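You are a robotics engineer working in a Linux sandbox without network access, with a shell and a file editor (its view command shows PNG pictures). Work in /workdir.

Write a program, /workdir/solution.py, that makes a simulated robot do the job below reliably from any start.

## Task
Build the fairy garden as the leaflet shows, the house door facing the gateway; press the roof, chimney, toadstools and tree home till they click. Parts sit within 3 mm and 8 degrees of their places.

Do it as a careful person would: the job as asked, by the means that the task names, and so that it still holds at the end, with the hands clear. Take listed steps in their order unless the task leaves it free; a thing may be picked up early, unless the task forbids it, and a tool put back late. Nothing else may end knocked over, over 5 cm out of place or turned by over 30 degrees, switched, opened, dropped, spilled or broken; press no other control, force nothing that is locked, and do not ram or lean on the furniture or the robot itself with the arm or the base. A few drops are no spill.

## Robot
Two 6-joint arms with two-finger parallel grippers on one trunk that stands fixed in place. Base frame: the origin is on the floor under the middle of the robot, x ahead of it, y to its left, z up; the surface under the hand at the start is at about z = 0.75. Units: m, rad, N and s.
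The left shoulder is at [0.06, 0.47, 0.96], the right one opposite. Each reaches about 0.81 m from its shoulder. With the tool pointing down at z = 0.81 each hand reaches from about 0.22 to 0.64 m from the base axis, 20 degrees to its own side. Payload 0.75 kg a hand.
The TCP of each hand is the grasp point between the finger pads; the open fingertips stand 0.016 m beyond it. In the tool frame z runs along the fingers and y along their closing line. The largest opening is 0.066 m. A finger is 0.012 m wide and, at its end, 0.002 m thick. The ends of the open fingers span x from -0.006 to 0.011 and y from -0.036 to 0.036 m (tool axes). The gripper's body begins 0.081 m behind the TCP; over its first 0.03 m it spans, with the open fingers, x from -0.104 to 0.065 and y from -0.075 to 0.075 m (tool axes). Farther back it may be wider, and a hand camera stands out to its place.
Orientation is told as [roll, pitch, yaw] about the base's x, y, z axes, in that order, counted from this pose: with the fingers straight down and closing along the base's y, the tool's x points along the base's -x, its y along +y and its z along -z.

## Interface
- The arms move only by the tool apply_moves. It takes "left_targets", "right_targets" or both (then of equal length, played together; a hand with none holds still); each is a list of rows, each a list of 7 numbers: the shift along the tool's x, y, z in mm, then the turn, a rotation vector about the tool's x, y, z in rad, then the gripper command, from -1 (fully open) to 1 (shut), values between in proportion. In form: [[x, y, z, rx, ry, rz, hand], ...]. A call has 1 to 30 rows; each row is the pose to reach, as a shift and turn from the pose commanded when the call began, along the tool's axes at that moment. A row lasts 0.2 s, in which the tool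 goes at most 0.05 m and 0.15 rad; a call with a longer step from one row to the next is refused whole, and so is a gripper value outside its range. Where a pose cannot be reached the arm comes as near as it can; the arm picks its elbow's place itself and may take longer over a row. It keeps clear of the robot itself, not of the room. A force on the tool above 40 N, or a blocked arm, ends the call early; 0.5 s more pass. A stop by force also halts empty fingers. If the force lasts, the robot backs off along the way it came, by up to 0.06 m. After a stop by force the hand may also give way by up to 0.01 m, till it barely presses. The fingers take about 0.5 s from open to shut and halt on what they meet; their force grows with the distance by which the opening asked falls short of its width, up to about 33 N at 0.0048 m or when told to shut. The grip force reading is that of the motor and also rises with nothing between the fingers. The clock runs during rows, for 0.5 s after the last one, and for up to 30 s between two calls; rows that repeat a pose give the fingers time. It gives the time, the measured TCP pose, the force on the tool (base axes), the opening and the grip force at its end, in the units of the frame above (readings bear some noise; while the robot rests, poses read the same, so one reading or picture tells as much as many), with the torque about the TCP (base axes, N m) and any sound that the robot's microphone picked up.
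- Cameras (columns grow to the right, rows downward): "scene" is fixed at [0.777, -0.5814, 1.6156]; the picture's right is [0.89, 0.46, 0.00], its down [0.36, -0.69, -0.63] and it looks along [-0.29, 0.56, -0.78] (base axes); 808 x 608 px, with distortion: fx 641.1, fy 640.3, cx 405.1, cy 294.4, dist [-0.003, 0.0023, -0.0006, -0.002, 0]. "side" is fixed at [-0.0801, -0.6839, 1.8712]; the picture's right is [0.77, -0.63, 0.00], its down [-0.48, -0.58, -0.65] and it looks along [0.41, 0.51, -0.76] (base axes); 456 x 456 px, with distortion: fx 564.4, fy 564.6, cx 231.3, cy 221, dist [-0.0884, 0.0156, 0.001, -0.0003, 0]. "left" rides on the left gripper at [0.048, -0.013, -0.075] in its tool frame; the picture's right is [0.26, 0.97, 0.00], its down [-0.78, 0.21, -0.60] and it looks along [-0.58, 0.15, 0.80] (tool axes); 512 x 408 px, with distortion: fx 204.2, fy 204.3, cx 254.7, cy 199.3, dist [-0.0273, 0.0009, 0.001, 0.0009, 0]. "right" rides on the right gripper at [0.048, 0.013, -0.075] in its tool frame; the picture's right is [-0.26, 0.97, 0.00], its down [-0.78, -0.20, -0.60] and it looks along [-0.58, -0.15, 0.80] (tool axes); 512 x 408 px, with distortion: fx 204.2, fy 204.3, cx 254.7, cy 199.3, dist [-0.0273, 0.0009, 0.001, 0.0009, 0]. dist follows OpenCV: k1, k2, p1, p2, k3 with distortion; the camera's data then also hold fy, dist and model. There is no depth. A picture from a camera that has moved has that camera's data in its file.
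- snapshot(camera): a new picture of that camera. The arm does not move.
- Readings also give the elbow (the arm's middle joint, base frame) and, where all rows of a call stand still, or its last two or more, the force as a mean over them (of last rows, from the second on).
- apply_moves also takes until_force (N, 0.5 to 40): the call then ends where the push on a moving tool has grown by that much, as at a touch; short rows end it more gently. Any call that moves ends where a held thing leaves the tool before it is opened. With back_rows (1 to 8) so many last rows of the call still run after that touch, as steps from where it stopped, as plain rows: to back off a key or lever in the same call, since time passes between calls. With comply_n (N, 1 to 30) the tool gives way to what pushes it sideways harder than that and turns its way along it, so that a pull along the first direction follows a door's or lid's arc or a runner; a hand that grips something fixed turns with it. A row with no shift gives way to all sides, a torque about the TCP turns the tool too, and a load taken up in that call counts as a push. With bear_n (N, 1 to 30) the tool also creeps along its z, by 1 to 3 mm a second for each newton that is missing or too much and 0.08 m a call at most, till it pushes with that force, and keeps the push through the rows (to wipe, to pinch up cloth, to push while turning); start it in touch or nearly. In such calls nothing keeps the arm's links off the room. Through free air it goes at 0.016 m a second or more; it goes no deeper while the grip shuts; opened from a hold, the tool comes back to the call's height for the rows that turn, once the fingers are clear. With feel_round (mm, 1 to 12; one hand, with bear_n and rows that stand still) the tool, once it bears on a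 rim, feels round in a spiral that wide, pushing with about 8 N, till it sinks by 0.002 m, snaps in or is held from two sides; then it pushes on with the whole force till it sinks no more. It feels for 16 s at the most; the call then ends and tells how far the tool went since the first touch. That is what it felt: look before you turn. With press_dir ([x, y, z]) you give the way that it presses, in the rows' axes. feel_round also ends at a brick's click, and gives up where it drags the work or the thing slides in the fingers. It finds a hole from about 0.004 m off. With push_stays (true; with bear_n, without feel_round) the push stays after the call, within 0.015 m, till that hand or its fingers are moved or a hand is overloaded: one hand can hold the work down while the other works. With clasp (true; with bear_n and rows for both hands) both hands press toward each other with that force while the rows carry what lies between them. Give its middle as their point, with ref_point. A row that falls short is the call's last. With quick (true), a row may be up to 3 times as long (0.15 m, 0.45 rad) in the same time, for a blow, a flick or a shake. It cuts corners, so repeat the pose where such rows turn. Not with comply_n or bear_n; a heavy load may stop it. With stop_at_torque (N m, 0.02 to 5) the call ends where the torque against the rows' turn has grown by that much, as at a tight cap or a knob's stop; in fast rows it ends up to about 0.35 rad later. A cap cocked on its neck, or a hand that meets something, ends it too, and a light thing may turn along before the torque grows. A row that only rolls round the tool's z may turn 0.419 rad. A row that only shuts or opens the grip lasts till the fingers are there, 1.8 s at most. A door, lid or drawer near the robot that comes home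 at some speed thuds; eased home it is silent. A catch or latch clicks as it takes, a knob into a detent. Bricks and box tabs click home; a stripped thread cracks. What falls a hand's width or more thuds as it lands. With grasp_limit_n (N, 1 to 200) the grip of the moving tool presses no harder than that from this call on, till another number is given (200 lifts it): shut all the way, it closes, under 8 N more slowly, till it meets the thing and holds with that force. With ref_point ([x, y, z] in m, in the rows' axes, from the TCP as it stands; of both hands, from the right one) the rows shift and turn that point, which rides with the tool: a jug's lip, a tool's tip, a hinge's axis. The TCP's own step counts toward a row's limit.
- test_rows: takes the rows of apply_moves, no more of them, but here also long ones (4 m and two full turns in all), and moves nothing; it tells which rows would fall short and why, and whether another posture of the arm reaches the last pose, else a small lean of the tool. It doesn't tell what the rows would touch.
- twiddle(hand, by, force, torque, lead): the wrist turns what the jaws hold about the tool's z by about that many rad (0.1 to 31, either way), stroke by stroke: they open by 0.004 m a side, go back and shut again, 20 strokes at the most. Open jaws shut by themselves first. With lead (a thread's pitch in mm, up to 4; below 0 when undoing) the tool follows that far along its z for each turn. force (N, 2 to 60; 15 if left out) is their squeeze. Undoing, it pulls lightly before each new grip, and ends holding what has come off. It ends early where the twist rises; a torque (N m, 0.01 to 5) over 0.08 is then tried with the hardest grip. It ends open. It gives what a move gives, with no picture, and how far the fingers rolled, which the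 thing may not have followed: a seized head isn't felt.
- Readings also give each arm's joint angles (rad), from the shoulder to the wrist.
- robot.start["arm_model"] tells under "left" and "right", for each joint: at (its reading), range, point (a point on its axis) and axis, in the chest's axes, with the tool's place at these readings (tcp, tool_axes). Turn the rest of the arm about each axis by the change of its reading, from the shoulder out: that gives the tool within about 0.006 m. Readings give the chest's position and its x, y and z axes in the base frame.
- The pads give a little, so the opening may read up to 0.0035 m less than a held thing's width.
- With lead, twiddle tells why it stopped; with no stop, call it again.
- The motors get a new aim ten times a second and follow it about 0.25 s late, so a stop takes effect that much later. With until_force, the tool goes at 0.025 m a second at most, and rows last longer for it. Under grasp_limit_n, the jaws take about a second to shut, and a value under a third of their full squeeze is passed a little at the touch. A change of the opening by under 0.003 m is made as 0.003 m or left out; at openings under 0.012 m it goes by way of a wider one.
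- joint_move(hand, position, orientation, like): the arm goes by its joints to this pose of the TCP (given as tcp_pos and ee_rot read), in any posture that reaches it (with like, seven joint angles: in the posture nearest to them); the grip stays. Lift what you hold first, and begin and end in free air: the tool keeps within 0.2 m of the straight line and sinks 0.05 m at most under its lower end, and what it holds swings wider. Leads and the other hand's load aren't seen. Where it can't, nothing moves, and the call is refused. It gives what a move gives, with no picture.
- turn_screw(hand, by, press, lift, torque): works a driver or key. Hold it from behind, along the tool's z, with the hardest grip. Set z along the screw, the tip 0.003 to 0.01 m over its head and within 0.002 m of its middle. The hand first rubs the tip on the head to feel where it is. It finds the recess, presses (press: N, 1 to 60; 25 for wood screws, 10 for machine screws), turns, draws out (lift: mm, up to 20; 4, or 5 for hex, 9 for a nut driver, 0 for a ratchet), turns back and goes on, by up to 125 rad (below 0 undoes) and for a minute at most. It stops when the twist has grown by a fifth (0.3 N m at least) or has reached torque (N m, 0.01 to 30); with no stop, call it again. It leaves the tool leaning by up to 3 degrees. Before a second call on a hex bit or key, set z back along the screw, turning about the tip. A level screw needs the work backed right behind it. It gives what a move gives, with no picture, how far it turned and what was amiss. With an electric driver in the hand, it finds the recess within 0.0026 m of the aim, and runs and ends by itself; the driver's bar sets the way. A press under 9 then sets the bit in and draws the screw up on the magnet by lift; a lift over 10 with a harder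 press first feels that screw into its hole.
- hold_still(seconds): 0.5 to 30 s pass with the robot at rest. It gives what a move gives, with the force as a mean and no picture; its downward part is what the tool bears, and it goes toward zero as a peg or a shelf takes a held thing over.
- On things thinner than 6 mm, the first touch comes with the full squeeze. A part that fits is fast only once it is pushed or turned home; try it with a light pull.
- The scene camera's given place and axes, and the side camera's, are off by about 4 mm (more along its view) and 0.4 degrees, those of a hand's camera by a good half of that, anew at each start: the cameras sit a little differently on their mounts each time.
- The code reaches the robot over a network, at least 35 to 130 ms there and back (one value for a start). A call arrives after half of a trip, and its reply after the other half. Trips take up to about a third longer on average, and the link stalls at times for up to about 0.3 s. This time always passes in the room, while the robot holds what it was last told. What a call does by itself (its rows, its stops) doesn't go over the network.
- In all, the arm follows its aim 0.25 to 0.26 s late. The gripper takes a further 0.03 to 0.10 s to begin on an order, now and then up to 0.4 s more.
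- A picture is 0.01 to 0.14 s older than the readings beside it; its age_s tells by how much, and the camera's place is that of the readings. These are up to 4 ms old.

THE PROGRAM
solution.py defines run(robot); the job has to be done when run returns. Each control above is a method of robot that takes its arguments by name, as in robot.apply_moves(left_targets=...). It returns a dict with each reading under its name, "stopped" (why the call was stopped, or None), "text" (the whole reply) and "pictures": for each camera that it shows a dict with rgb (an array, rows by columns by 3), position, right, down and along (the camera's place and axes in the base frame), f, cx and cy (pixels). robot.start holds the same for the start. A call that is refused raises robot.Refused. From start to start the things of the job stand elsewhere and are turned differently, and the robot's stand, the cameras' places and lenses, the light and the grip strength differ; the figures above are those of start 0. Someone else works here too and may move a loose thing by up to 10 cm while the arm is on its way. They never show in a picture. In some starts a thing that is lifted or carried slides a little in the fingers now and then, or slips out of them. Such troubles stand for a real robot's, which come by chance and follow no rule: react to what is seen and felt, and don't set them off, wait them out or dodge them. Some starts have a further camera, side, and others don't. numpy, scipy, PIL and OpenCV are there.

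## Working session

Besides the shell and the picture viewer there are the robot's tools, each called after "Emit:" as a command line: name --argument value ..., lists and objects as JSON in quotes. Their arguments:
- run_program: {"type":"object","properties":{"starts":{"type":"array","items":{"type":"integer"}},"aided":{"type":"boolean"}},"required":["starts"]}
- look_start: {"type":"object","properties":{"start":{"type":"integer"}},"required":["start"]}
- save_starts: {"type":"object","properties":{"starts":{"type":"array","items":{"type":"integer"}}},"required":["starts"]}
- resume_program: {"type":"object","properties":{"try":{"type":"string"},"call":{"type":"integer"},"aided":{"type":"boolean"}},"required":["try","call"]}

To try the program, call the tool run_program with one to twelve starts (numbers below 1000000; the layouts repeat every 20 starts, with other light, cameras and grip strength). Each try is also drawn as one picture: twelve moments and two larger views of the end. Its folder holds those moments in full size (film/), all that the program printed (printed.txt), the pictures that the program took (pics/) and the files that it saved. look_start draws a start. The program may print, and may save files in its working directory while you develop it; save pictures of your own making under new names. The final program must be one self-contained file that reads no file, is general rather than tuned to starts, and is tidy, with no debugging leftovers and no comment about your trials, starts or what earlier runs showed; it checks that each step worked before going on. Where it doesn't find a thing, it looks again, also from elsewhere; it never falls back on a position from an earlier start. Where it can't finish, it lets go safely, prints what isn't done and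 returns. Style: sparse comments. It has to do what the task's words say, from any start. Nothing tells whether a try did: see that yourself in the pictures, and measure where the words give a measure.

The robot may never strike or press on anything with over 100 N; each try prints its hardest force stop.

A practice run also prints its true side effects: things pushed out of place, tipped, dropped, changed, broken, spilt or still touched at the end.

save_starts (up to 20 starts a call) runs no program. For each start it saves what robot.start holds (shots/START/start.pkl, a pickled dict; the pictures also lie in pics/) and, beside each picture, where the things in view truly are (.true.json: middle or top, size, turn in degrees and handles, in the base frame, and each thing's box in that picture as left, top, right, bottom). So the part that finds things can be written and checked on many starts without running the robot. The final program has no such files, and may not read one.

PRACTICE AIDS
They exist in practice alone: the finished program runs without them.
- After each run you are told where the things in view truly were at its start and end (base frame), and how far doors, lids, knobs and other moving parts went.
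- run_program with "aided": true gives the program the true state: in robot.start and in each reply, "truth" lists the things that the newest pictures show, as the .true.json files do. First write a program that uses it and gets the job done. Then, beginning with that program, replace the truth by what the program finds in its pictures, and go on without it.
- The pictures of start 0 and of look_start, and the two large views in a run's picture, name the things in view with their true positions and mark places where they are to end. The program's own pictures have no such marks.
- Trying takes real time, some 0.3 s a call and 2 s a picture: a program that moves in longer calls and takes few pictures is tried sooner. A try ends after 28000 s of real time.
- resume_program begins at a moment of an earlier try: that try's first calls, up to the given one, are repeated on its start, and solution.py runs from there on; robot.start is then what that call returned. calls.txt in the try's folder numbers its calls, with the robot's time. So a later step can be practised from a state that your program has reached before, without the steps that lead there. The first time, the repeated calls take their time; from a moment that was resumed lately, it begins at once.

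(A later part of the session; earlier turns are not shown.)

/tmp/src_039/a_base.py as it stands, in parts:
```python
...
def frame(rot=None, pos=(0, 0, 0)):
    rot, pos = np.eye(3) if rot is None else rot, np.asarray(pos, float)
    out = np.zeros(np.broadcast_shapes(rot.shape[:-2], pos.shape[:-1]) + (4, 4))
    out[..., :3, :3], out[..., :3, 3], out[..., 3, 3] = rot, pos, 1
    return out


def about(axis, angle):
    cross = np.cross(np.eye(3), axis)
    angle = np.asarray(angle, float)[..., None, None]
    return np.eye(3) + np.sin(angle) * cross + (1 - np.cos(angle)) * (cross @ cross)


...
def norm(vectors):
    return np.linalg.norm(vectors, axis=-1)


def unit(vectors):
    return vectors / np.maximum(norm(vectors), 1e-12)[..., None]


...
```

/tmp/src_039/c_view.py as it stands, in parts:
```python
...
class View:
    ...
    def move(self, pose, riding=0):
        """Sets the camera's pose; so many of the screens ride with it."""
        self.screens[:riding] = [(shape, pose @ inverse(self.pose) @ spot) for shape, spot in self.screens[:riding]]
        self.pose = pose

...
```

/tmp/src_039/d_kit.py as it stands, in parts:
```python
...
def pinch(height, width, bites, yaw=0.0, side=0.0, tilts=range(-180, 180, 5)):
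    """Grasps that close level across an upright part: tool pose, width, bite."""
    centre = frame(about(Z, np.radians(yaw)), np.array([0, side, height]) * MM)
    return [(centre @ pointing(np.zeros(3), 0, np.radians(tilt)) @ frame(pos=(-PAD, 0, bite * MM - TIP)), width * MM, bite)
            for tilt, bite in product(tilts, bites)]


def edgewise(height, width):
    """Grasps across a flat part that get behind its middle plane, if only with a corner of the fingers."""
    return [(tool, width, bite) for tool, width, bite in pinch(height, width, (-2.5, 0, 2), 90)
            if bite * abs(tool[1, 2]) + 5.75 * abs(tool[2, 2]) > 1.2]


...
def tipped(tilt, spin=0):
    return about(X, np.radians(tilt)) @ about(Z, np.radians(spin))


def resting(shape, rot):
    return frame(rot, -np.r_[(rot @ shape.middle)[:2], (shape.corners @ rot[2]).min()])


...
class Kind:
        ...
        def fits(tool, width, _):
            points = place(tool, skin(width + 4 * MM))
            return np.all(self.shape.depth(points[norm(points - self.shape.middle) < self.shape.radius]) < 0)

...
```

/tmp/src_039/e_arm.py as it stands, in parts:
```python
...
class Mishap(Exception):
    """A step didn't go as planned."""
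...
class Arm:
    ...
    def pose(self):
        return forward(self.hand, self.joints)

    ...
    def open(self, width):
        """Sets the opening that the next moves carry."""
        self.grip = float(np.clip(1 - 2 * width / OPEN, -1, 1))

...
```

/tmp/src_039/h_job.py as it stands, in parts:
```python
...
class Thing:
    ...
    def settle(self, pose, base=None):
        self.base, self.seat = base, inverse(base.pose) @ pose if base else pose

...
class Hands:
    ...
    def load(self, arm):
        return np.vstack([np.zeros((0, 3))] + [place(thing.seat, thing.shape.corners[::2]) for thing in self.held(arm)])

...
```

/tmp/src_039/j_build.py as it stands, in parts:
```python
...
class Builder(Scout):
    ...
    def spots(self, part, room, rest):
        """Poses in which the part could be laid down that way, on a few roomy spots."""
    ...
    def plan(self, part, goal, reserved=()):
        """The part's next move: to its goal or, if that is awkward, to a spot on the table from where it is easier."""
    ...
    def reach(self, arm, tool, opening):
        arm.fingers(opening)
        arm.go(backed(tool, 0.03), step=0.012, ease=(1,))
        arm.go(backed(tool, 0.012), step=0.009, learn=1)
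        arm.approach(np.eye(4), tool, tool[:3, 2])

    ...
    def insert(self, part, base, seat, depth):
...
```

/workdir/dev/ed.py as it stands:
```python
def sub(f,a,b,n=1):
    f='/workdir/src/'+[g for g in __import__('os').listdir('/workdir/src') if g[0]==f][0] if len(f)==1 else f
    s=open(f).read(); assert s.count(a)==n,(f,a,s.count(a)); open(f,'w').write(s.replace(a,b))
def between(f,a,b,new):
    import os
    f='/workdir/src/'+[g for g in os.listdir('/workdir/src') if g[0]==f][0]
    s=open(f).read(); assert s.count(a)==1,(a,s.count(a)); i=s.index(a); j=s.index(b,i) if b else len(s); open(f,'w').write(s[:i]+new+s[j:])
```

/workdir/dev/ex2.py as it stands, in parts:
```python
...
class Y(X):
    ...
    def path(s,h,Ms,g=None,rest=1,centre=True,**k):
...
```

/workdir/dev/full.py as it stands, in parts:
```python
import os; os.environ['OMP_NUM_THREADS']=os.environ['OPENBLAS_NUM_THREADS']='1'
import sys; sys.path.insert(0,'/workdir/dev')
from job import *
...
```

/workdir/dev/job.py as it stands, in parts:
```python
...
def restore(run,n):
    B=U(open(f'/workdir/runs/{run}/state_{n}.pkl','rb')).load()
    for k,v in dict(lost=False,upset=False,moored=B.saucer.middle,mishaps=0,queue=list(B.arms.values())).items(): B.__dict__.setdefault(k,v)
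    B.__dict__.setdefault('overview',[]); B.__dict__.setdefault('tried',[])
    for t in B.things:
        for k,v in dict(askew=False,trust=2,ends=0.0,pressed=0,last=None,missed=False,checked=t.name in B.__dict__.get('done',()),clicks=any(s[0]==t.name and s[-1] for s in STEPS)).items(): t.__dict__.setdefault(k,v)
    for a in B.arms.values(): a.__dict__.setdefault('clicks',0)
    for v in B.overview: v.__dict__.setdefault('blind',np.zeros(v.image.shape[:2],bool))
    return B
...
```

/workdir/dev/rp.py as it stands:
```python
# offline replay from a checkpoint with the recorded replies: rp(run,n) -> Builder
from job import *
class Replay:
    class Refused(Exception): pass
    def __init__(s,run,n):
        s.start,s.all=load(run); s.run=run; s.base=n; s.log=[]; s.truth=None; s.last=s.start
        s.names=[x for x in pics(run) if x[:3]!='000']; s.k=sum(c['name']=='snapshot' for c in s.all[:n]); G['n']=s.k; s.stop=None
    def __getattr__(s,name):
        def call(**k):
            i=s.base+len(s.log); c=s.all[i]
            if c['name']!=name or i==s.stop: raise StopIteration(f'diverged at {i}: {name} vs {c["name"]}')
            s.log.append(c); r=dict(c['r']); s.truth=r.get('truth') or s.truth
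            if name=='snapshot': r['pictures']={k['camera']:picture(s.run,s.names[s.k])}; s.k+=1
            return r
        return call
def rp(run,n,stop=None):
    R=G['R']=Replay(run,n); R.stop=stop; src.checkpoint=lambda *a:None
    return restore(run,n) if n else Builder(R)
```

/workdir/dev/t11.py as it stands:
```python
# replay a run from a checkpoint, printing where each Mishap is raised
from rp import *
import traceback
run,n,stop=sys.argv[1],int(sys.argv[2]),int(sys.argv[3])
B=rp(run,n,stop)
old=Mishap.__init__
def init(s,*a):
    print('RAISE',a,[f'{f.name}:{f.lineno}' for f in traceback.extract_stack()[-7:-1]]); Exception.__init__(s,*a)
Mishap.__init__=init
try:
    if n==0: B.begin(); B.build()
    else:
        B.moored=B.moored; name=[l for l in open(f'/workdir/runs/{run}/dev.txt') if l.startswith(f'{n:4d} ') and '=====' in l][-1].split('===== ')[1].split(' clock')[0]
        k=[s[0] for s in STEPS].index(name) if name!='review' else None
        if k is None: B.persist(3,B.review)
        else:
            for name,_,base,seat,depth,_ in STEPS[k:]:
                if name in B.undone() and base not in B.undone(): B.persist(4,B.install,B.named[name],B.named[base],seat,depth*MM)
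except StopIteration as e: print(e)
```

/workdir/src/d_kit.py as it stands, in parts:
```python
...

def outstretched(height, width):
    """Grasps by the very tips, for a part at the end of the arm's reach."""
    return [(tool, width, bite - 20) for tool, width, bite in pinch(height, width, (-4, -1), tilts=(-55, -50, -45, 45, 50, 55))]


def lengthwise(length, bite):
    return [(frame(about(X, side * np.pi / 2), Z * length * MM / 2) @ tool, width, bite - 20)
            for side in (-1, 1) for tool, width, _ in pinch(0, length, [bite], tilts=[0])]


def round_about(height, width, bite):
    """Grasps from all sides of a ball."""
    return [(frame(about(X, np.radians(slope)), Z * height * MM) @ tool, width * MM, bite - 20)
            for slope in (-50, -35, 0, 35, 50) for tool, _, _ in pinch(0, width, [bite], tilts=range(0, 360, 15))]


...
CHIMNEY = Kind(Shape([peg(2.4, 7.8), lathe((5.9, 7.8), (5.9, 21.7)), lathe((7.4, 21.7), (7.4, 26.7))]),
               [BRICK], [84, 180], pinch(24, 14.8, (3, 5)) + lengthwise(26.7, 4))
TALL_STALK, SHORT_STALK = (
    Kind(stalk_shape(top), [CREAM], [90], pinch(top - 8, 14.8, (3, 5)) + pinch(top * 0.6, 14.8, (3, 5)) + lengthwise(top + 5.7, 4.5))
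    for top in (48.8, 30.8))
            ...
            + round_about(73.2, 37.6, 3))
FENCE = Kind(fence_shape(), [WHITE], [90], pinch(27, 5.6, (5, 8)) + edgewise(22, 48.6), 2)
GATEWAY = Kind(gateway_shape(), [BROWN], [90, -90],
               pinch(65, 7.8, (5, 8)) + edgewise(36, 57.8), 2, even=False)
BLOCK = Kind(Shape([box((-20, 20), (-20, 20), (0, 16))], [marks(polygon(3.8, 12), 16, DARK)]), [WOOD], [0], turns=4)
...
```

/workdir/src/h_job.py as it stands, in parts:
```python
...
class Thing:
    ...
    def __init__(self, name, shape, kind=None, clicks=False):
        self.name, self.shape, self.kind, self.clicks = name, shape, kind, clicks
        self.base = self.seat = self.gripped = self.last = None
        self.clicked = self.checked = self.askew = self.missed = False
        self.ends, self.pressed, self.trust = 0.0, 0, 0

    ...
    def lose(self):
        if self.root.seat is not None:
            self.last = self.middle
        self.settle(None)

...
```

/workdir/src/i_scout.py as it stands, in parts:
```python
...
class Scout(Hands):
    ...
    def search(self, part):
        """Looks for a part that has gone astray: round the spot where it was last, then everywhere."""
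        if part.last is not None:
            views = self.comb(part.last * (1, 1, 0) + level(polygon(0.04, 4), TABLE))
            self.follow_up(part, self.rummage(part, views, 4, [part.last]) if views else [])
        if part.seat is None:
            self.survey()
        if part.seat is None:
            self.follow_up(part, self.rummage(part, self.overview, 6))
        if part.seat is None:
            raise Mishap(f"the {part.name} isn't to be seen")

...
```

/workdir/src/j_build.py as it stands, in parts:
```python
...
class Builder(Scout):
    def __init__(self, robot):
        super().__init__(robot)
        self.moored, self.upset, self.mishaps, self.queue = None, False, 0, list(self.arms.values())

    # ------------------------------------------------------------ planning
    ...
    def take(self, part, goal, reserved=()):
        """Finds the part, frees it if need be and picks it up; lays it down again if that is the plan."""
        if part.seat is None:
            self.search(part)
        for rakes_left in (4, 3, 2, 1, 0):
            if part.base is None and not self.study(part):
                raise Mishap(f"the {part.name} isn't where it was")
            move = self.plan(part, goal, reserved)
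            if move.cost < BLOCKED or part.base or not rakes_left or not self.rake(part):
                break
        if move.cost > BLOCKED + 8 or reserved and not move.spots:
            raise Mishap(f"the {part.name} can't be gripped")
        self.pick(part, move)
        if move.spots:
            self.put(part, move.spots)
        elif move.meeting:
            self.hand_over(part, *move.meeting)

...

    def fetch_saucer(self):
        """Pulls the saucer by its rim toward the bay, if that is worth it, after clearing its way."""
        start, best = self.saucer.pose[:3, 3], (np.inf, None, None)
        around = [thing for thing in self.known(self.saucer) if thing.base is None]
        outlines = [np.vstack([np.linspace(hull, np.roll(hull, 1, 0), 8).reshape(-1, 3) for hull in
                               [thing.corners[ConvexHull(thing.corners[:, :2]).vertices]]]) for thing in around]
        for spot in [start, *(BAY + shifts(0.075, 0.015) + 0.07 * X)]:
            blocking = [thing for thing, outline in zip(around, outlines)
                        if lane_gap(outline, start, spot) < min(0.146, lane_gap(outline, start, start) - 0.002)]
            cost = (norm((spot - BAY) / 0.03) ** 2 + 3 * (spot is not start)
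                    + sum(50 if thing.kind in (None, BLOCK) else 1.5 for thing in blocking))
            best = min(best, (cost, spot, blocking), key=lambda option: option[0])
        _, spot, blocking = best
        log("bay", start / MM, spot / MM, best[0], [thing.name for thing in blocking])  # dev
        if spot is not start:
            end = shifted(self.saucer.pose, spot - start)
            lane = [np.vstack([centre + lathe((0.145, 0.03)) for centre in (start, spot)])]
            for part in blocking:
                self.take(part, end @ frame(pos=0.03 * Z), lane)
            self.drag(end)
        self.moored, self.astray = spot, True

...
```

```bash
cd /workdir; grep -n "MISHAP\|DROP\|rummage\|bay\|JUDGE" runs/039_start169/dev.txt | cut -c1-190 | head -24; python dev/mis.py 031 032 033 034 035 036 037 038 | grep -i "left the\|slip\|drop" | head -40; cat dev/mis.py
```

```text
16:  36 p16  bay [547.8 34.3 750.0] [360.0 35.0 750.0] 6.28 ['three-sided stone', 'orange cap']
113: 371 p78  DROP chimney [349.0 292.0 855.0]
114: 371 p78  MISHAP dropped on purpose
115: 384 p82  rummage chimney 1.17 [610.4 -116.7 758.7] 98.33 0.76 [448.6 94.5 793.1] 160.93 0.70 [480.6 -35.7 756.7] 83.01
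120: 393 p86  rummage chimney 0.82 [499.3 -324.9 765.4] 64.42 0.76 [265.0 -62.4 759.8] 108.59 0.59 [621.7 -128.6 762.1] 96.65
125: 402 p90  rummage chimney 0.74 [458.4 111.1 791.0] 126.19 0.63 [311.4 161.3 760.8] 83.19 0.57 [418.4 378.3 779.5] 69.34
130: 412 p94  rummage chimney 0.74 [438.6 129.5 787.3] 89.70 0.67 [327.3 -90.0 756.8] 92.02 0.65 [468.6 -18.6 767.5] 144.41
145: 455 p114 rummage chimney 0.73 [445.9 168.4 754.0] 87.46 0.71 [256.6 101.8 757.2] 94.18 0.65 [363.5 167.2 756.3] 63.88
150: 463 p118 rummage chimney 0.73 [261.7 112.9 761.7] 131.46 0.63 [458.3 1.5 788.9] 93.47 0.54 [464.4 58.1 794.0] 93.11
155: 471 p122 rummage chimney 0.77 [239.4 61.4 751.2] 96.54 0.77 [448.7 102.3 784.6] 89.57 0.62 [467.2 5.7 795.6] 141.90
161: 517 p144 rummage chimney 0.76 [520.4 98.8 758.1] 117.86 0.72 [256.8 102.9 757.3] 97.07 0.50 [370.1 161.8 787.5] 151.70
166: 525 p148 rummage chimney 0.77 [449.3 103.1 782.0] 89.78 0.68 [230.1 65.5 761.1] 92.59 0.64 [469.5 17.9 786.3] 103.60
171: 533 p152 rummage chimney 0.76 [508.9 -384.8 763.2] 13.98 0.67 [465.0 6.3 759.6] 136.23 0.58 [445.5 -17.4 785.6] 83.74
172: 533 p152 rummage chimney 0.77 [259.2 127.2 760.1] 127.44 0.76 [260.7 -26.7 782.4] 76.96 0.73 [310.5 160.3 764.2] 120.90
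177: 541 p156 rummage chimney 0.79 [450.2 -110.2 758.1] 92.97 0.74 [269.5 120.9 762.0] 110.62 0.72 [409.3 -57.5 791.6] 116.36
182: 550 p160 rummage chimney 1.00 [266.5 213.8 763.2] 44.54 0.70 [503.6 84.4 758.0] 101.78 0.61 [253.9 -40.0 785.6] 108.18
187: 559 p164 rummage chimney 0.99 [588.4 -137.4 757.0] 81.01 0.78 [319.3 151.5 767.2] 109.62 0.64 [230.3 45.8 764.4] 16.84
188: 559 p164 MISHAP the chimney isn't to be seen
189: 572 p168 rummage chimney 0.87 [417.6 146.6 756.8] 104.49 0.83 [320.4 154.2 768.6] 134.27 0.74 [443.5 130.3 758.0] 110.16
194: 580 p172 rummage chimney 0.85 [405.5 143.2 767.3] 134.80 0.73 [545.7 326.2 781.6] 59.08 0.61 [477.2 47.6 775.6] 92.94
199: 588 p176 rummage chimney 0.80 [303.6 165.2 786.3] 112.76 0.69 [530.9 255.4 785.7] 107.87 0.64 [390.1 313.5 763.0] 83.52
204: 596 p180 rummage chimney 0.67 [481.5 17.7 757.6] 89.97 0.62 [431.6 134.4 757.6] 48.65 0.51 [419.6 333.3 782.1] 40.95
219: 639 p200 rummage chimney 0.78 [222.1 18.5 771.2] 11.49 0.74 [426.6 127.8 780.2] 73.02 0.70 [243.4 -5.2 762.3] 92.22
224: 647 p204 rummage chimney 0.72 [544.9 -5.2 753.6] 100.07 0.71 [242.5 86.5 765.6] 138.84 0.46 [390.7 138.2 781.0] 74.96
031_start66 start: stopped in row 1 (left hand): the held thing left the tool;  | three-sided stone: stopped in row 1 (right hand): the held thing left the tool; | roof: stopped in row 1 (right hand): the held thing left the tool; | roof: stopped in row 1 (right hand): the held thing left the tool; | short stalk: stopped in row 1 (left hand): the held thing left the tool;  | tree: stopped in row 11 (left hand): the held thing le
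031_start73 roof: stopped in row 1 (right hand): the held thing left the tool;
031_start75 square stone: stopped in row 1 (right hand): the held thing left the tool; | square stone: stopped in row 1 (right hand): the held thing left the tool; | three-sided stone: stopped in row 1 (right hand): the held thing left the tool; | three-sided stone: stopped in row 1 (right hand): the held thing left the tool; | three-sided stone: stopped in row 1 (right hand): the held thing left the tool; | three-sided stone: s
031_start77 start: stopped in row 1 (right hand): the held thing left the tool; | short stalk: the short stalk can't be gripped | short stalk: stopped in row 1 (left hand): the held thing left the tool;  | tree: stopped in row 1 (left hand): the held thing left the tool; 
031_start79 start: the three-sided stone has moved | start: stopped in row 1 (left hand): the held thing left the tool;  | start: stopped in row 1 (left hand): the held thing left the tool;  | start: stopped in row 1 (left hand): the held thing left the tool;  | start: stopped in row 1 (left hand): the held thing left the tool; 
031_start80 start: stopped in row 1 (right hand): the held thing left the tool; | round stone: the saucer isn't where it was | tall stalk: stopped in row 1 (left hand): the held thing left the tool;  | tall stalk: stopped in row 1 (left hand): the held thing left the tool;  | tall stalk: stopped in row 1 (left hand): the held thing left the tool; 
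031_start81 square stone: the square stone can't be brought home | tall stalk: stopped in row 1 (left hand): the held thing left the tool;  | red cap: stopped in row 1 (right hand): the held thing left the tool;
031_start82 start: stopped in row 1 (left hand): the held thing left the tool;  | start: the saucer isn't where it was | start: stopped in row 1 (right hand): the held thing left the tool; | start: stopped in row 1 (right hand): the held thing left the tool; | start: stopped in row 1 (right hand): the held thing left the tool;
032_start84 short stalk: the short stalk isn't between the fingers | fence 2: stopped in row 8 (left hand): the held thing left the tool; 
032_start85 short stalk: stopped in row 7 (left hand): the held thing left the tool;  | tree: the tree has turned in the fingers
034_start109 start: the saucer isn't where it was | house: dropped on purpose | tall stalk: dropped on purpose | tree: the tree isn't between the fingers | fence 1: dropped on purpose | fence 1: stopped in row 3 (left hand): the arm was blocked (hand on s | fence 1: stopped in row 3 (left hand): the arm was blocked (hand on s | fence 1: stopped in row 3 (left hand): the arm was blocked (hand on s | fence 2: stopped in row 3 (left
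034_start110 start: dropped on purpose | chimney: dropped on purpose | chimney: dropped on purpose | tall stalk: the tall stalk has turned in the fingers | tall stalk: dropped on purpose | tall stalk: dropped on purpose | orange cap: dropped on purpose | orange cap: dropped on purpose | fence 2: dropped on purpose | fence 2: the fence 2 can't be brought home
034_start112 roof: the roof doesn't go in | roof: stopped in row 3 (right hand): the held thing left the tool; | roof: the roof has turned in the fingers | chimney: dropped on purpose | fence 1: dropped on purpose | house: the house doesn't sit right | house: the house doesn't sit right | house: the house doesn't sit right | house: the house doesn't sit right
034_start113 start: dropped on purpose
034_start114 tall stalk: dropped on purpose | short stalk: dropped on purpose | gateway: dropped on purpose | gateway: out of reach
034_start115 house: dropped on purpose | roof: dropped on purpose | tall stalk: dropped on purpose | tree: dropped on purpose
034_start116 start: dropped on purpose | house: dropped on purpose | chimney: dropped on purpose | chimney: dropped on purpose | chimney: the chimney isn't between the fingers | chimney: the chimney has moved | tall stalk: the tall stalk can't be gripped | tall stalk: the tall stalk can't be gripped | tall stalk: the tall stalk can't be gripped | tall stalk: the tall stalk can't be gripped | fence 3: dropped on purpose | chimney:
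034_start117 chimney: dropped on purpose | tall stalk: the tall stalk doesn't go in | short stalk: out of reach
034_start118 start: a move fell short | three-sided stone: dropped on purpose
034_start120 start: dropped on purpose | round stone: dropped on purpose | round stone: dropped on purpose | roof: dropped on purpose | tree: stopped in row 10 (left hand): the held thing left the tool; | fence 1: dropped on purpose | fence 1: dropped on purpose | fence 1: the fence 1 isn't between the fingers | fence 1: the fence 1 isn't between the fingers | fence 1: the fence 1 isn't between the fingers | fence 1: the fence 1 
035_start121 fence 3: dropped on purpose | fence 3: the fence 3 isn't where it was | fence 3: the fence 3 has moved | fence 3: the fence 3 can't be gripped
035_start122 fence 1: dropped on purpose | fence 1: stopped in row 17 (left hand): the held thing left the tool; | fence 1: dropped on purpose | fence 1: dropped on purpose
035_start123 fence 1: dropped on purpose | fence 1: dropped on purpose | fence 1: dropped on purpose
035_start124 fence 2: dropped on purpose | fence 3: dropped on purpose | fence 3: the fence 3 has moved | fence 3: the fence 3 has moved | fence 3: the fence 3 isn't between the fingers | gateway: dropped on purpose | fence 3: the fence 3 isn't between the fingers
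035_start125 fence 2: dropped on purpose | gateway: dropped on purpose | gateway: dropped on purpose
035_start126 fence 2: dropped on purpose
035_start127 fence 2: dropped on purpose | fence 2: dropped on purpose | fence 3: dropped on purpose
035_start128 start: stopped in row 5 (left hand): the held thing left the tool;  | house: the house doesn't sit right
035_start129 fence 1: dropped on purpose | fence 1: the fence 1 isn't between the fingers | fence 1: the fence 1 isn't between the fingers | fence 2: dropped on purpose | fence 2: the fence 2 has moved | fence 2: dropped on purpose
035_start131 fence 1: dropped on purpose | fence 2: dropped on purpose | fence 3: dropped on purpose | fence 3: the fence 3 isn't between the fingers
035_start132 fence 1: dropped on purpose | fence 1: the fence 1 isn't between the fingers
037_start147 house: stopped in row 18 (right hand): the held thing left the tool | tall stalk: the tall stalk isn't between the fingers
037_start149 house: the house isn't between the fingers | roof: stopped in row 2 (right hand): the held thing left the tool; | roof: stopped in row 3 (left hand): the force on the tool passed i
037_start155 roof: the roof has slipped in the fingers | roof: stopped in row 5 (right hand): the held thing left the tool;
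038_start160 start: a move fell short | round stone: the round stone has moved | roof: stopped in row 5 (right hand): the held thing left the tool; | tall stalk: the tall stalk isn't between the fingers | tall stalk: stopped in row 7 (left hand): the held thing left the tool; 
038_start162 start: a move fell short | house: stopped in row 3 (right hand): the held thing left the tool;
038_start168 roof: stopped in row 5 (right hand): the held thing left the tool;
import glob,collections,sys
C=collections.Counter(); n=0
for f in sorted(glob.glob('/workdir/runs/0*/dev.txt')):
    run=f.split('/')[3]
    if run[:3] not in sys.argv[1:]: continue
    n+=1; cur='start'; seq=[]
    for l in open(f):
        if '=====' in l: cur=l.split('===== ')[1].split(' clock')[0]
        if 'MISHAP' in l: seq.append(cur+': '+l.split('MISHAP ')[1].strip()[:60])
    if seq: print(run,' | '.join(seq)[:420])
print(n)
```

```bash
cd /workdir/dev; export OMP_NUM_THREADS=1; cat > /tmp/e2.py <<'EOF'
import sys; sys.path.insert(0,'/workdir/dev')
from ed import *
sub('i','''        """Looks for a part that has gone astray: round the spot where it was last, then everywhere."""
''','''        """Looks for a part that has gone astray: round the spot where it was last, then everywhere."""
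        part.sought = True
''')
sub('i','''        if part.seat is None:
            raise Mishap(f"the {part.name} isn't to be seen")

    def find_fixtures''','''        return part.seat is not None

    def find_fixtures''')
sub('h','''self.askew = self.missed = False''','''self.askew = self.missed = self.sought = False''')
sub('h','''            self.last = self.middle
''','''            self.last, self.sought = self.middle, False
''')
sub('j','''        if part.seat is None:
            self.search(part)
        for rakes_left''','''        if part.seat is None and not self.search(part):
            if part.last is not None:
                self.uncover(part.last, 0.35)
            raise Mishap(f"the {part.name} isn't to be seen")
        for rakes_left''')
sub('j','''        if move.cost > BLOCKED + 8 or reserved and not move.spots:
''','''        if move.cost > BLOCKED + 8 or reserved and not move.spots:
            self.uncover(part.middle, 0.15)
''')
sub('j','''    def fetch_saucer(self):
        """Pulls the saucer by its rim toward the bay, if that is worth it, after clearing its way."""
''','''    def uncover(self, spot, reach):
        """Once, pulls the saucer away from a spot within this reach, as a part may have rolled under its rim there."""
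        way = (spot - self.saucer.middle) * (1, 1, 0)
        if 0.11 < norm(way) < reach and self.moored is not None and not self.uncovered:
            self.uncovered = True
            self.fetch_saucer([self.saucer.middle + 0.12 * unit(way)])

    def fetch_saucer(self, shunned=()):
        """Pulls the saucer by its rim toward the bay, if that is worth it, after clearing its way."""
        for part in (self.named[name] for name, *_ in STEPS):
            if part.seat is None and not part.sought:
                self.search(part)
''')
sub('j','''            cost = (norm((spot - BAY) / 0.03) ** 2 + 3 * (spot is not start)
                    + sum(50 if thing.kind in (None, BLOCK) else 1.5 for thing in blocking))
''','''            cost = (norm((spot - BAY) / 0.03) ** 2 + 3 * (spot is not start)
                    + sum(50 if thing.kind in (None, BLOCK) else 1.5 for thing in blocking)
                    + sum(max(0, 170 - norm((spot - point)[:2]) / MM) for point in shunned))
''')
sub('j','''        self.moored, self.upset, self.mishaps, self.queue = None, False, 0, list(self.arms.values())
''','''        self.moored, self.mishaps, self.queue = None, 0, list(self.arms.values())
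        self.upset = self.uncovered = False
''')
sub('/workdir/dev/job.py',"dict(lost=False,upset=False,","dict(lost=False,upset=False,uncovered=False,")
sub('/workdir/dev/job.py',"dict(askew=False,trust=2,","dict(askew=False,sought=False,trust=2,")
EOF
python /tmp/e2.py; cd ..; grep -n "MISHAP\|DROP\|direct\|via\|wedged\|passing\|rake\|JUDGE\|=====\|rummage" runs/039_start176/dev.txt | cut -c1-190 | sed -n '/chimney/,$p' | head -40; echo;  grep -n "MISHAP\|DROP\|direct\|via\|wedged\|passing\|rake\|JUDGE\|=====\|rummage" runs/039_start175/dev.txt | cut -c1-190 | sed -n '/= gateway/,$p' | head -30
```

```text
33:  79 p26  direct chimney left 29.83 left 1.3 0.0 right 1.6 0.0
34:  79 p26    via right 2.54 1.66 [425.1 -222.3 755.1]
41: 107 p29  direct tall stalk right 25.11 left 0.0 0.0 right 1.2 0.0
42: 107 p29    via left 1.24 0.08 [250.7 259.3 757.4]
46: 124 p30  DROP tall stalk [313.3 186.7 793.9]
47: 124 p30  MISHAP dropped on purpose
53: 137 p34  rummage short stalk 1.06 [409.9 181.6 757.3] 89.33 0.77 [316.0 184.8 758.2] 93.09 0.63 [635.6 76.1 788.6] 90.03
55: 137 p34  direct short stalk left 1.16 left 0.0 0.0 right 36.6 0.0
56: 137 p34    via left 1.21 0.04 [257.1 252.9 757.4]
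64: 198 p46  ===== round stone clock 368.30 cpu 74
66: 200 p47  direct round stone right 0.61 left inf 0.0 right 0.2 0.1
69: 216 p48  DROP round stone [464.6 -5.3 846.1]
70: 216 p48  MISHAP dropped on purpose
71: 231 p52  rummage round stone 1.56 [462.6 -1.6 791.5] 19.69 1.51 [462.6 -1.7 791.5] 19.77 0.88 [461.6 -120.8 758.4] 8.77
76: 240 p56  rummage round stone 1.54 [462.4 -2.1 792.4] 22.20 1.51 [462.7 -1.7 792.4] 23.84 0.74 [480.9 4.5 766.7] 70.33
81: 249 p60  rummage round stone 1.62 [462.5 -2.3 792.5] 21.98 1.62 [462.5 -2.3 792.5] 21.98 0.66 [245.0 82.2 796.2] 38.83
82: 249 p60  direct round stone left 0.27 left 0.3 0.0 right 0.6 0.1
96: 299 p71  ===== square stone clock 543.50 cpu 96
98: 302 p72  direct square stone right 0.36 left inf 0.0 right 0.1 0.2
107: 336 p79  ===== three-sided stone clock 593.60 cpu 98
110: 341 p81  direct three-sided stone right 0.48 left inf 0.0 right 0.2 0.0
120: 377 p88  ===== house clock 652.40 cpu 100
124: 384 p91  direct house right 0.32 left inf 0.0 right 0.0 0.1
141: 435 p100 ===== roof clock 728.90 cpu 105
143: 438 p101 direct roof right 0.61 left inf 0.1 right 0.0 0.4
163: 496 p110 ===== chimney clock 802.20 cpu 108
165: 499 p111 direct chimney right 1.03 left inf 0.0 right 0.0 0.2
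170: 516 p112 DROP chimney [440.1 -69.3 899.6]
171: 516 p112 MISHAP dropped on purpose
172: 529 p116 rummage chimney 1.59 [461.7 -95.4 762.6] 179.35 1.59 [461.6 -95.4 762.6] 179.79 0.74 [466.4 -28.4 766.6] 104.30
176: 535 p119 direct chimney left inf left 33.3 0.0 right 0.2 0.2
177: 535 p119   via right 32.55 29.66 [470.6 -230.6 755.1]
178: 535 p119   passing right inf None
179: 535 p119 rake right 1.24 [-0.7 -0.7 0.0] [8.0 8.0 -9.2]
182: 548 p121 direct chimney left inf left 28.8 0.0 right 0.2 0.2
183: 548 p121   via right 32.50 29.61 [470.6 -230.6 755.1]
184: 548 p121   passing right inf None
185: 548 p121 rake right 0.58 [-0.7 -0.7 0.0] [7.6 7.6 -9.2]
188: 561 p123 direct chimney left inf left 32.6 0.0 right 0.2 0.2
189: 561 p123   via right 32.61 29.72 [470.6 -230.6 755.1]

290: 951 p181 ===== gateway clock 1259.10 cpu 106
291: 951 p181 direct gateway left 0.01 left 0.0 0.0 right inf 0.0
295: 970 p183 DROP gateway [378.3 59.8 991.9]
296: 970 p183 MISHAP dropped on purpose
297: 983 p187 rummage gateway 1.19 [347.7 55.4 809.0] 85.15 1.11 [353.5 69.3 811.3] 16.35 0.61 [451.2 335.6 773.8] 86.43
303: 991 p191 rummage gateway 1.39 [348.9 66.6 809.7] 87.83 1.39 [348.9 66.6 809.7] 87.90 0.62 [444.7 238.8 765.4] 89.39
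308: 999 p195 rummage gateway 1.52 [351.1 69.9 808.1] 89.61 0.61 [452.3 247.6 765.2] 108.84 0.39 [615.2 281.2 795.2] 54.42
309: 999 p195 direct gateway left inf left inf 0.0 right inf 0.0
310: 999 p195   wedged None inf [0.0 0.0 0.0 0.0 0.0 0.0] 0.00 0.01
311: 999 p195   via left inf inf None
312: 999 p195 rake left 4.35 [-0.5 0.9 0.0] [14.8 -25.6 -2.8]
319:1021 p200 rummage gateway 1.51 [349.5 60.5 789.4] 98.08 0.98 [459.0 -6.8 797.5] 125.63 0.52 [611.1 338.7 773.0] 91.28
320:1021 p200 direct gateway left inf left 111.1 0.0 right inf 0.0
321:1021 p200   wedged left 99.05 [-2.8 1.0 -1.9 -140.0 62.2 136.6] 0.06 0.07
322:1021 p200   via left 0 99.05 [300.0 276.0 753.9]
323:1021 p200 rake right 2.38 [-0.5 0.9 0.0] [20.1 -34.9 7.0]
329:1043 p205 rummage gateway 1.71 [347.0 62.9 789.5] 99.19 0.65 [412.3 266.0 807.6] 24.49 0.49 [481.4 213.7 808.4] 40.35
330:1043 p205 direct gateway left inf left 111.2 0.0 right 108.1 0.0
331:1043 p205   wedged right 95.29 [-2.8 -0.5 -1.9 -140.0 -38.2 140.0] 0.06 0.07
332:1043 p205   via right 0 95.29 [300.0 276.0 753.9]
333:1043 p205 rake left 5.03 [-0.3 1.0 0.0] [0.4 -1.5 0.2]
339:1065 p210 rummage gateway 1.73 [347.0 62.8 789.8] 99.29 0.75 [590.1 304.8 786.0] 76.19 0.65 [458.1 -27.6 762.6] 91.45
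340:1065 p210 direct gateway left inf left 110.8 0.0 right 108.0 0.0
341:1065 p210   wedged right 95.07 [-2.4 -1.6 -1.9 -140.0 -45.1 135.8] 0.06 0.06
342:1065 p210   via right 0 95.07 [300.0 276.0 753.9]
343:1065 p210 rake left 7.53 [-0.3 1.0 0.0] [0.4 -1.5 0.0]
350:1086 p215 rummage gateway 1.75 [346.7 62.7 789.7] 99.19 0.76 [589.5 269.2 786.1] 73.04 0.67 [638.5 -167.8 754.8] 74.19
351:1086 p215 direct gateway left inf left 111.0 0.0 right 108.2 0.0
352:1086 p215   wedged right 94.96 [-2.4 -3.2 -1.8 -140.0 -55.9 140.0] 0.06 0.07
353:1086 p215   via right 0 94.96 [300.0 276.0 753.9]
```

```bash
cd /workdir/dev; export OMP_NUM_THREADS=1; cat > /tmp/e3.py <<'EOF'
import sys; sys.path.insert(0,'/workdir/dev')
from ed import *
sub('d','''def outstretched(height, width):
    """Grasps by the very tips, for a part at the end of the arm's reach."""
    return [(tool, width, bite - 20) for tool, width, bite in pinch(height, width, (-4, -1), tilts=(-55, -50, -45, 45, 50, 55))]


def lengthwise(length, bite):
    return [(frame(about(X, side * np.pi / 2), Z * length * MM / 2) @ tool, width, bite - 20)
            for side in (-1, 1) for tool, width, _ in pinch(0, length, [bite], tilts=[0])]


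def round_about(height, width, bite):
    """Grasps from all sides of a ball."""
    return [(frame(about(X, np.radians(slope)), Z * height * MM) @ tool, width * MM, bite - 20)
            for slope in (-50, -35, 0, 35, 50) for tool, _, _ in pinch(0, width, [bite], tilts=range(0, 360, 15))]
''','''def makeshift(grasps, slope=0, height=0):
    """Grasps that serve only to lay a part elsewhere; they are tipped by the slope and raised by the height."""
    return [(frame(about(X, np.radians(slope)), Z * height * MM) @ tool, width, bite - 20) for tool, width, bite in grasps]


def outstretched(height, width):
    """Grasps by the very tips, for a part at the end of the arm's reach."""
    return makeshift(pinch(height, width, (-4, -1), tilts=(-55, -50, -45, 45, 50, 55)))


def lengthwise(low, high, bite, tilts=(0,)):
    return [grasp for slope in (-90, 90) for grasp in makeshift(pinch(0, high - low, [bite], tilts=tilts), slope, (low + high) / 2)]


def round_about(height, width, bite):
    """Grasps from all sides of a ball."""
    return [grasp for slope in (-50, -35, 0, 35, 50)
            for grasp in makeshift(pinch(0, width, [bite], tilts=range(0, 360, 15)), slope, height)]
''')
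sub('d','''[BRICK], [84, 180], pinch(24, 14.8, (3, 5)) + lengthwise(26.7, 4))''','''[BRICK], [84, 180], pinch(24, 14.8, (3, 5)) + lengthwise(0, 26.7, 4) + makeshift(pinch(13, 11.8, [3])))''')
sub('d','''lengthwise(top + 5.7, 4.5))''','''lengthwise(0, top + 5.7, 4.5))''')
sub('d','''pinch(27, 5.6, (5, 8)) + edgewise(22, 48.6), 2)''','''pinch(27, 5.6, (5, 8)) + edgewise(22, 48.6) + lengthwise(7.5, 35.3, 1, (-20, 0, 20)), 2)''')
sub('d','''pinch(65, 7.8, (5, 8)) + edgewise(36, 57.8), 2, even=False)''','''pinch(65, 7.8, (5, 8)) + edgewise(36, 57.8) + lengthwise(58.8, 72, 2, range(-40, 41, 20)), 2, even=False)''')
EOF
python /tmp/e3.py; cat > /tmp/t.py <<'EOF'
import sys; sys.path.insert(0,'/workdir/dev')
from src import *
for n in 'CHIMNEY TALL_STALK SHORT_STALK FENCE GATEWAY TREE POT RED_CAP ROUND_STONE'.split():
    k=globals()[n]; g,w,c=k.grasps; print(n,len(k.offered),g.shape,(c>=1.5).sum(),np.unique(np.round(w[c>=1.5]/MM,1)))
EOF
python /tmp/t.py; python t11.py 039_start176 496 536 2>&1 | cut -c1-200 | tail -8;  python t11.py 039_start175 951 1044 2>&1 | cut -c1-200 | tail -12
```

```text
CHIMNEY 218 (24, 218, 4, 4) 74 [11.8 26.7]
TALL_STALK 290 (24, 290, 4, 4) 2 [54.5]
SHORT_STALK 290 (24, 290, 4, 4) 2 [36.5]
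FENCE 330 (2, 330, 4, 4) 6 [27.8]
GATEWAY 334 (2, 293, 4, 4) 10 [13.2]
TREE 552 (24, 416, 4, 4) 96 [37.6]
POT 156 (24, 156, 4, 4) 12 [32.]
RED_CAP 156 (24, 156, 4, 4) 12 [40.]
ROUND_STONE 156 (24, 156, 4, 4) 12 [24.]
 499 p111 study chimney 1.48/4 1.48/4
 499 p111 direct chimney right 1.03 left inf 0.0 right 0.0 0.2
 501 p112   aim 0.82 [0.4 -0.9 -0.5]
RAISE ('stopped in row 1 (right hand): the held thing left the tool; the commanded pose is now the measured one',) ['take:92', 'pick:171', 'grip:159', 'close_in:180', 'fingers:174', 'send:92']
 512 p112 pick chimney right tilt 24.37 off [1.3 0.7 1.3 2.3 12.2 -1.7] width 13.30 14.80
diverged at 515: snapshot vs apply_moves
 951 p181 direct gateway left 0.01 left 0.0 0.0 right inf 0.0
 954 p182   aim 0.89 [-0.1 -1.5 0.4]
 965 p182 pick gateway left tilt 0.82 off [-0.4 0.7 1.2 -5.6 4.9 -3.1] width 7.80 7.80
 967 p183   stays 0.85 298 1.03 [-1.0 -0.8 -0.9 -2.5 1.8 7.2]
diverged at 969: snapshot vs apply_moves
```

```bash
cd /workdir/dev; export OMP_NUM_THREADS=1; cat > /tmp/t.py <<'EOF'
import sys; sys.path.insert(0,'/workdir/dev')
from rp import *
def lastfit(run,name):
    F=pickle.load(open(f'/workdir/runs/{run}/fits.pkl','rb')); return [f for f in F if f[0]==name]
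B=rp('039_start176',496); p=B.named['chimney']; st=[s for s in STEPS if s[0]=='chimney'][0]
p.settle(frame(pos=(0.4617,-0.0954-0.04,TABLE))@resting(p.shape,tipped(180)))
m=B.plan(p,B.named['roof'].pose@st[3]); print(m.cost,m.width,m.spots and m.spots[0][:3,3])
p.settle(frame(pos=(0.4617,-0.0954,TABLE))@resting(p.shape,tipped(180)))
m=B.plan(p,B.named['roof'].pose@st[3]); print(m.cost,m.width,m.spots and m.spots[0][:3,3])
B=rp('039_start175',951); p=B.named['gateway']; st=[s for s in STEPS if s[0]=='gateway'][0]
fs=lastfit('039_start175','gateway'); seen=set()
for f in fs:
    key=tuple((f[3][:3,3]/0.01).round())
    if f[4]>0.6 and f[3][2,3]<0.83 and abs(f[3][2,2])<0.5 and key not in seen:
        seen.add(key); p.settle(f[3]); p.askew=True; print(p.middle/MM, f[4])
        m=B.plan(p,B.saucer.pose@st[3]); print('  ->',m.cost,m.width,m.spots and m.spots[0][:3,3])
EOF
python /tmp/t.py 2>&1 | cut -c1-200
```

```text
 496 p110 direct chimney left inf left 30.0 0.0 right 0.2 0.2
 496 p110   via right 6.52 3.64 [294.9 -257.7 755.1]
3.6405827090893723 0.011800000000000001 [ 0.29 -0.26  0.76]
 496 p110 direct chimney left inf left 2.1 0.0 right 0.2 0.2
 496 p110   via right 6.50 3.62 [294.9 -257.7 755.1]
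3.6186631389831665 0.011800000000000001 [ 0.29 -0.26  0.76]
[351.94  69.69 806.45] 0.8067105480716538
 951 p181 direct gateway left inf left 1.7 0.0 right 1.8 0.0
 951 p181   via left inf inf None
 951 p181   passing left 2.88 [453.9 -73.0 838.7]
 951 p181   passing right 2.41 [296.3 -160.9 814.3]
  -> 2.4144883934473182 0.013200000000000003 None
[349.97  60.4  789.53] 0.8485708477214736
 951 p181 direct gateway left inf left 35.1 0.0 right 34.8 0.0
 951 p181   wedged left 0.75 [-0.3 3.4 -0.9 140.0 -17.5 49.5] 0.01 0.03
 951 p181   via left 0 0.75 [300.0 276.0 753.9]
  -> 0.7489326853150018 0.013200000000000003 [0.3  0.28 0.75]
[346.19  63.   791.72] 0.8847683989031552
 951 p181 direct gateway left 147.44 left 36.6 0.0 right 36.3 0.0
 951 p181   wedged left 0.75 [0.7 5.4 -1.1 140.0 -32.3 27.1] 0.01 0.03
 951 p181   via left 0 0.75 [300.0 276.0 753.9]
  -> 0.7507516966668002 0.013200000000000003 [0.3  0.28 0.75]
```

```bash
cd /workdir; cat src/e_arm.py; grep -n -B6 -A12 "pop" runs/039_start175/dev.txt | cut -c1-170 | head -60
```

```text
# ---------------------------------------------------------------- arms

SAG = np.array([0, 2.7, 3.3, 12, 3, 0]) / 1000
PLAY = np.array([4.5, 11.5, 8, 3, 3, 3]) / 1000
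STEP = 3 * MM
STIFFNESS = np.array([72, 230, 235, 37, 68, 11])
# one standard deviation of the joints' zero, their give under gravity, and the camera's mounting
FLAWS = np.r_[0.03, 0.01, 0.01, 0.05, 0.03, 0.05, 1e-5, 0.001, 0.001, 0.004, 0.004, 0.003, [0.002] * 3, [0.004] * 3]


class Mishap(Exception):
    """A step didn't go as planned."""


class Slip(Mishap):
    """The robot has felt a thing leave its fingers."""


class Short(Mishap):
    """The robot has kept the arm from going all the way."""


class Arm:
    """One arm: keeps track of the commanded pose, and makes up for the joints' zero, sag and friction."""

    def __init__(self, robot, hand):
        self.robot, self.hand = robot, hand
        self.flaws, self.bias, self.way, self.grip = np.zeros(len(FLAWS)), np.zeros(6), np.zeros(6), -1.0
        self.clicks = 0
        self.note(robot.start)
        self.command = forward(hand, self.q)
        self.mount = inverse(self.command) @ camera_pose(robot.start["pictures"][hand])

    def note(self, reply):
        hand, heard = self.hand, str(reply.get("heard"))
        self.clicks += heard.count("snap") + heard.count("click") - heard.count("pop")
        q = np.delete(reply[hand + "_joint angles"], 2) * ((-1, 1, 1, -1, 1, -1) if hand == "left" else 1)
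        rot = Rotation.from_euler("xyz", reply[hand + "_ee_rot"]).as_matrix()
        weight = np.array([3.5] * 3 + [0.6] * 3)
        slope = jacobian(hand, q) * weight[:, None]
        off = gap(forward(hand, q), frame(rot @ DOWN, reply[hand + "_tcp_pos"])) * weight
        self.q = q + np.linalg.solve(slope.T @ slope + np.eye(6), slope.T @ off)
        self.width, self.force = reply[hand + "_width"], np.array(reply[hand + "_wrist_force"])

    def error(self, q, flaws=None):
        flaws, bias = (self.flaws, self.bias) if flaws is None else (flaws, 0)
        return bias + flaws[:6] + flaws[6:12] * weight_load(self.hand, q)

    def camera(self, q, flaws=None):
        mount = twisted(self.mount, (self.flaws if flaws is None else flaws)[12:])
        return forward(self.hand, q + self.error(q, flaws)) @ mount

    def correct(self, change):
        """Takes note that, about here, the tool truly is at change @ pose."""
        slope = jacobian(self.hand, self.joints)
        self.bias = self.bias + np.linalg.solve(slope, gap(self.pose, change @ self.pose))

    @property
    def joints(self):
        return self.q + self.error(self.q)

    @property
    def pose(self):
        return forward(self.hand, self.joints)

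    def send(self, poses, **options):
        """Commands these poses, with more rows between those that lie too far apart."""
        if not np.all(np.isfinite(poses)):
            raise Mishap("out of reach")
        rows = []
        for before, pose in zip([self.command, *poses], poses):
            change = gap(before, pose)
            count = int(max(norm(change[:3]) / 0.048, norm(change[3:]) / 0.145)) + 1
            rows += [twisted(before, change * (k + 1) / count) for k in range(count)]
        for batch in (np.array(rows[k:k + 30]) for k in range(0, len(rows), 30)):
            steps = inverse(self.command) @ batch
            targets = np.column_stack([steps[:, :3, 3] / MM, rotvec(steps[:, :3, :3]), np.full(len(steps), self.grip)])
            try:
                reply = self.robot.apply_moves(**{self.hand + "_targets": targets.tolist()}, **options)
            except self.robot.Refused as refusal:
                raise Mishap(str(refusal)) from refusal
            self.note(reply)
            self.command = batch[-1]
            short = np.array(re.findall(r"short by ([\d.]+) m and ([\d.]+) rad", reply["text"]), float).reshape(-1, 2)
            if reply["stopped"] or np.any(short > (0.008, 0.06)):
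                self.way = np.zeros(6)
                self.command = self.order(self.q)
                if not reply["stopped"]:
                    raise Short("a move fell short")
                raise (Slip if "left the tool" in reply["stopped"] else Mishap)(reply["stopped"])

    def order(self, q):
        return forward(self.hand, q - SAG * weight_load(self.hand, q) + PLAY * self.way)

    def follow(self, path, learn=0.6, ease=(0.5, 0.8, 0.94, 1), forces=np.zeros((1, 3))):
        """Moves through these true joint angles, leaning on with the forces, which are spread over the rows.

        In free air, learn tells how far the result corrects the command."""
        if not np.all(np.isfinite(path)):
            raise Mishap("out of reach")
        goals = np.vstack([self.q, path - self.error(path - self.error(path))])
        goals = np.vstack([goals[:-1], goals[-2] + np.outer(ease, goals[-1] - goals[-2])])
        give, poses = forces @ jacobian(self.hand, self.q)[:3] / STIFFNESS, []
        for k, (before, goal) in enumerate(zip(goals, goals[1:])):
            self.way = np.clip(self.way + (goal - before) / 0.0005, -1, 1)
            poses.append(self.order(goal + give[min(k, len(give) - 1)]))
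        self.send(poses)
        self.command = twisted(self.command, learn * gap(self.command, self.order(self.q)))

    def relax(self):
        """Stays put, and leans on things no harder than the joints' friction does."""
        with suppress(Slip, Short):
            self.send([twisted(self.command, gap(self.command, self.order(self.q)) / 2), self.order(self.q)])

    def between(self, start, end, speed=1.0):
        """Joint angles at an even pace from start to end."""
        if not np.all(np.isfinite(end)):
            raise Mishap("out of reach")
        ends = forward(self.hand, start + np.linspace(0, 1, 9)[:, None] * (end - start))
        steps = np.array([gap(a, b) for a, b in zip(ends, ends[1:])])
        count = int(8 * max(norm(steps[:, :3]).max() / 0.036, norm(steps[:, 3:]).max() / 0.115) / speed) + 1
        return start + np.arange(1, count + 1)[:, None] / count * (end - start)

    def line(self, start, end, step=0.025):
        change = gap(start, end)
        count = int(max(norm(change[:3]) / step, norm(change[3:]) / 0.1)) + 1
        return solve(self.hand, np.array([twisted(start, change * (k + 1) / count) for k in range(count)]))

    def go(self, pose, step=0.025, **options):
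        self.follow(self.line(self.pose, pose, step), **options)

    def swing(self, pose):
        self.follow(self.between(self.joints, solve(self.hand, pose)))

    def creep(self, held, goal, way, step, steer=0.7):
        """One short step along the way; the wrist, which has little friction, steers the held frame toward the goal."""
        pose = self.pose
        now, wrist = (pose @ held)[:3, 3], place(pose, -PALM * Z)[0]
        off, lever = goal[:3, 3] - now, now - wrist
        swing = steer * np.cross(lever, off - way * (off @ lever) / (way @ lever)) / (lever @ lever)
        change = np.linalg.solve(jacobian(self.hand, self.joints), np.r_[way * step + np.cross(swing, pose[:3, 3] - wrist), swing])
        orders = solve(self.hand, self.command) + change
        orders[0] = self.q[0] + change[0] + PLAY[0] * np.clip(change[0] / 0.001, -1, 1)
        self.send([forward(self.hand, orders)])

    def approach(self, held, goal, way=-Z):
        """Creeps along the way till the held frame is at the goal."""
        def left():
            return (goal - self.pose @ held)[:3, 3] @ way

        count = max(1, round(left() / STEP))
        for k in range(count):
            self.creep(held, goal, way, min(left() / (count - k), 1.4 * STEP), 0.5 if k else 0.8)

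    def press(self, forces, most):
        """Presses down harder and harder, till a click is heard or the hand has sunk by most."""
        start = self.pose[2, 3]
        for force in forces:
            if self.clicks > 0 or start - self.pose[2, 3] > most:
                break
            self.follow(self.joints[None], learn=0, ease=(1, 1, 1), forces=np.outer((0.85, 1), -force * Z))
            log("  press", force, (start - self.pose[2, 3]) / MM, self.force, self.clicks)  # dev

    def open(self, width):
        """Sets the opening that the next moves carry."""
        self.grip = float(np.clip(1 - 2 * width / OPEN, -1, 1))

    def fingers(self, width):
        """A light touch can pass for a slip; here the opening that results is the better witness."""
        self.open(width)
        with suppress(Slip):
            self.send([self.command])

    def close_in(self, width):
        """Narrows the fingers by small steps till they touch a thing this wide; a blow would wedge or fling it."""
        for opening in width + np.array([6, 2.5, -1]) * MM:
            if opening < self.width - 3 * MM:
                self.fingers(opening)

    def screens(self):
        pose = self.pose
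        return [(FINGER, pose @ frame(np.diag([1.0, side, 1]), side * self.width / 2 * Y)) for side in (1, -1)] + [(BODY, pose)]


def camera_spread(view, pose, shift, turning):
    """A thing's apparent motion when the camera is that far off."""
    return spread(shift, turning, view.pose[:3, 3] - pose[:3, 3])


def calibrate(arms, sightings, marks):
    """Fits both arms' flaws and the landmarks' poses to sightings (hand, readings, landmark, camera in its frame, weight)."""
    count = len(FLAWS)

    def unpack(x):
        moves = x[2 * count:].reshape(-1, 3) * (0.01, 0.01, 0.05)
        return x[:2 * count].reshape(2, count) * FLAWS, np.array(
            [twisted(pose, np.r_[dx, dy, 0, 0, 0, yaw]) for pose, (dx, dy, yaw) in zip(marks, moves)])

    groups = [[np.array(column) for column in zip(*(s[1:] for s in sightings if s[0] == hand))] for hand in HANDS]

    def misfit(x):
        flaws, poses = unpack(x)
        out = [x]
        for hand, flaw, group in zip(HANDS, flaws, groups):
            if group:
                q, mark, seen, weight = group
                off = seen @ inverse(arms[hand].camera(q, flaw)) @ poses[mark]
                out.append(np.einsum("nij,nj->ni", weight, np.c_[off[:, :3, 3], rotvec(off[:, :3, :3])]).ravel())
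        return np.concatenate(out)

    start = np.concatenate([arms[hand].flaws / FLAWS for hand in HANDS] + [np.zeros(3 * len(marks))])
    result = least_squares(misfit, start, loss="soft_l1", f_scale=3, max_nfev=8)
    flaws, poses = unpack(result.x)
    for hand, flaw in zip(HANDS, flaws):
        arms[hand].flaws = flaw
    return list(poses)


def sighting_weight(view, fit):
    """Turns a landmark's misfit, in its own frame, into standard deviations."""
    slack = camera_spread(view, fit.pose, 0.0002, 0.001)
    info = fit.info + np.diag([1e2] * 3 + [1.0] * 3)
    return np.linalg.cholesky(np.linalg.inv(np.linalg.inv(info) + slack @ slack.T)).T @ np.kron(np.eye(2), fit.pose[:3, :3])
295- 970 p183 DROP gateway [378.3 59.8 991.9]
296- 970 p183 MISHAP dropped on purpose
297- 983 p187 rummage gateway 1.19 [347.7 55.4 809.0] 85.15 1.11 [353.5 69.3 811.3] 16.35 0.61 [451.2 335.6 773.8] 86.43
298- 985 p188 study gateway
299- 987 p189 study gateway
300- 989 p190 study gateway 0.28/122
301: 990 p190    # heard pop
302- 991 p191 study gateway
303- 991 p191 rummage gateway 1.39 [348.9 66.6 809.7] 87.83 1.39 [348.9 66.6 809.7] 87.90 0.62 [444.7 238.8 765.4] 89.39
304- 993 p192 study gateway
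305- 995 p193 study gateway
306- 997 p194 study gateway 0.28/111
307- 999 p195 study gateway
308- 999 p195 rummage gateway 1.52 [351.1 69.9 808.1] 89.61 0.61 [452.3 247.6 765.2] 108.84 0.39 [615.2 281.2 795.2] 54.42
309- 999 p195 direct gateway left inf left inf 0.0 right inf 0.0
310- 999 p195   wedged None inf [0.0 0.0 0.0 0.0 0.0 0.0] 0.00 0.01
311- 999 p195   via left inf inf None
312- 999 p195 rake left 4.35 [-0.5 0.9 0.0] [14.8 -25.6 -2.8]
313-1002 p196   aim 0.81 [-0.8 0.2 1.6]
```

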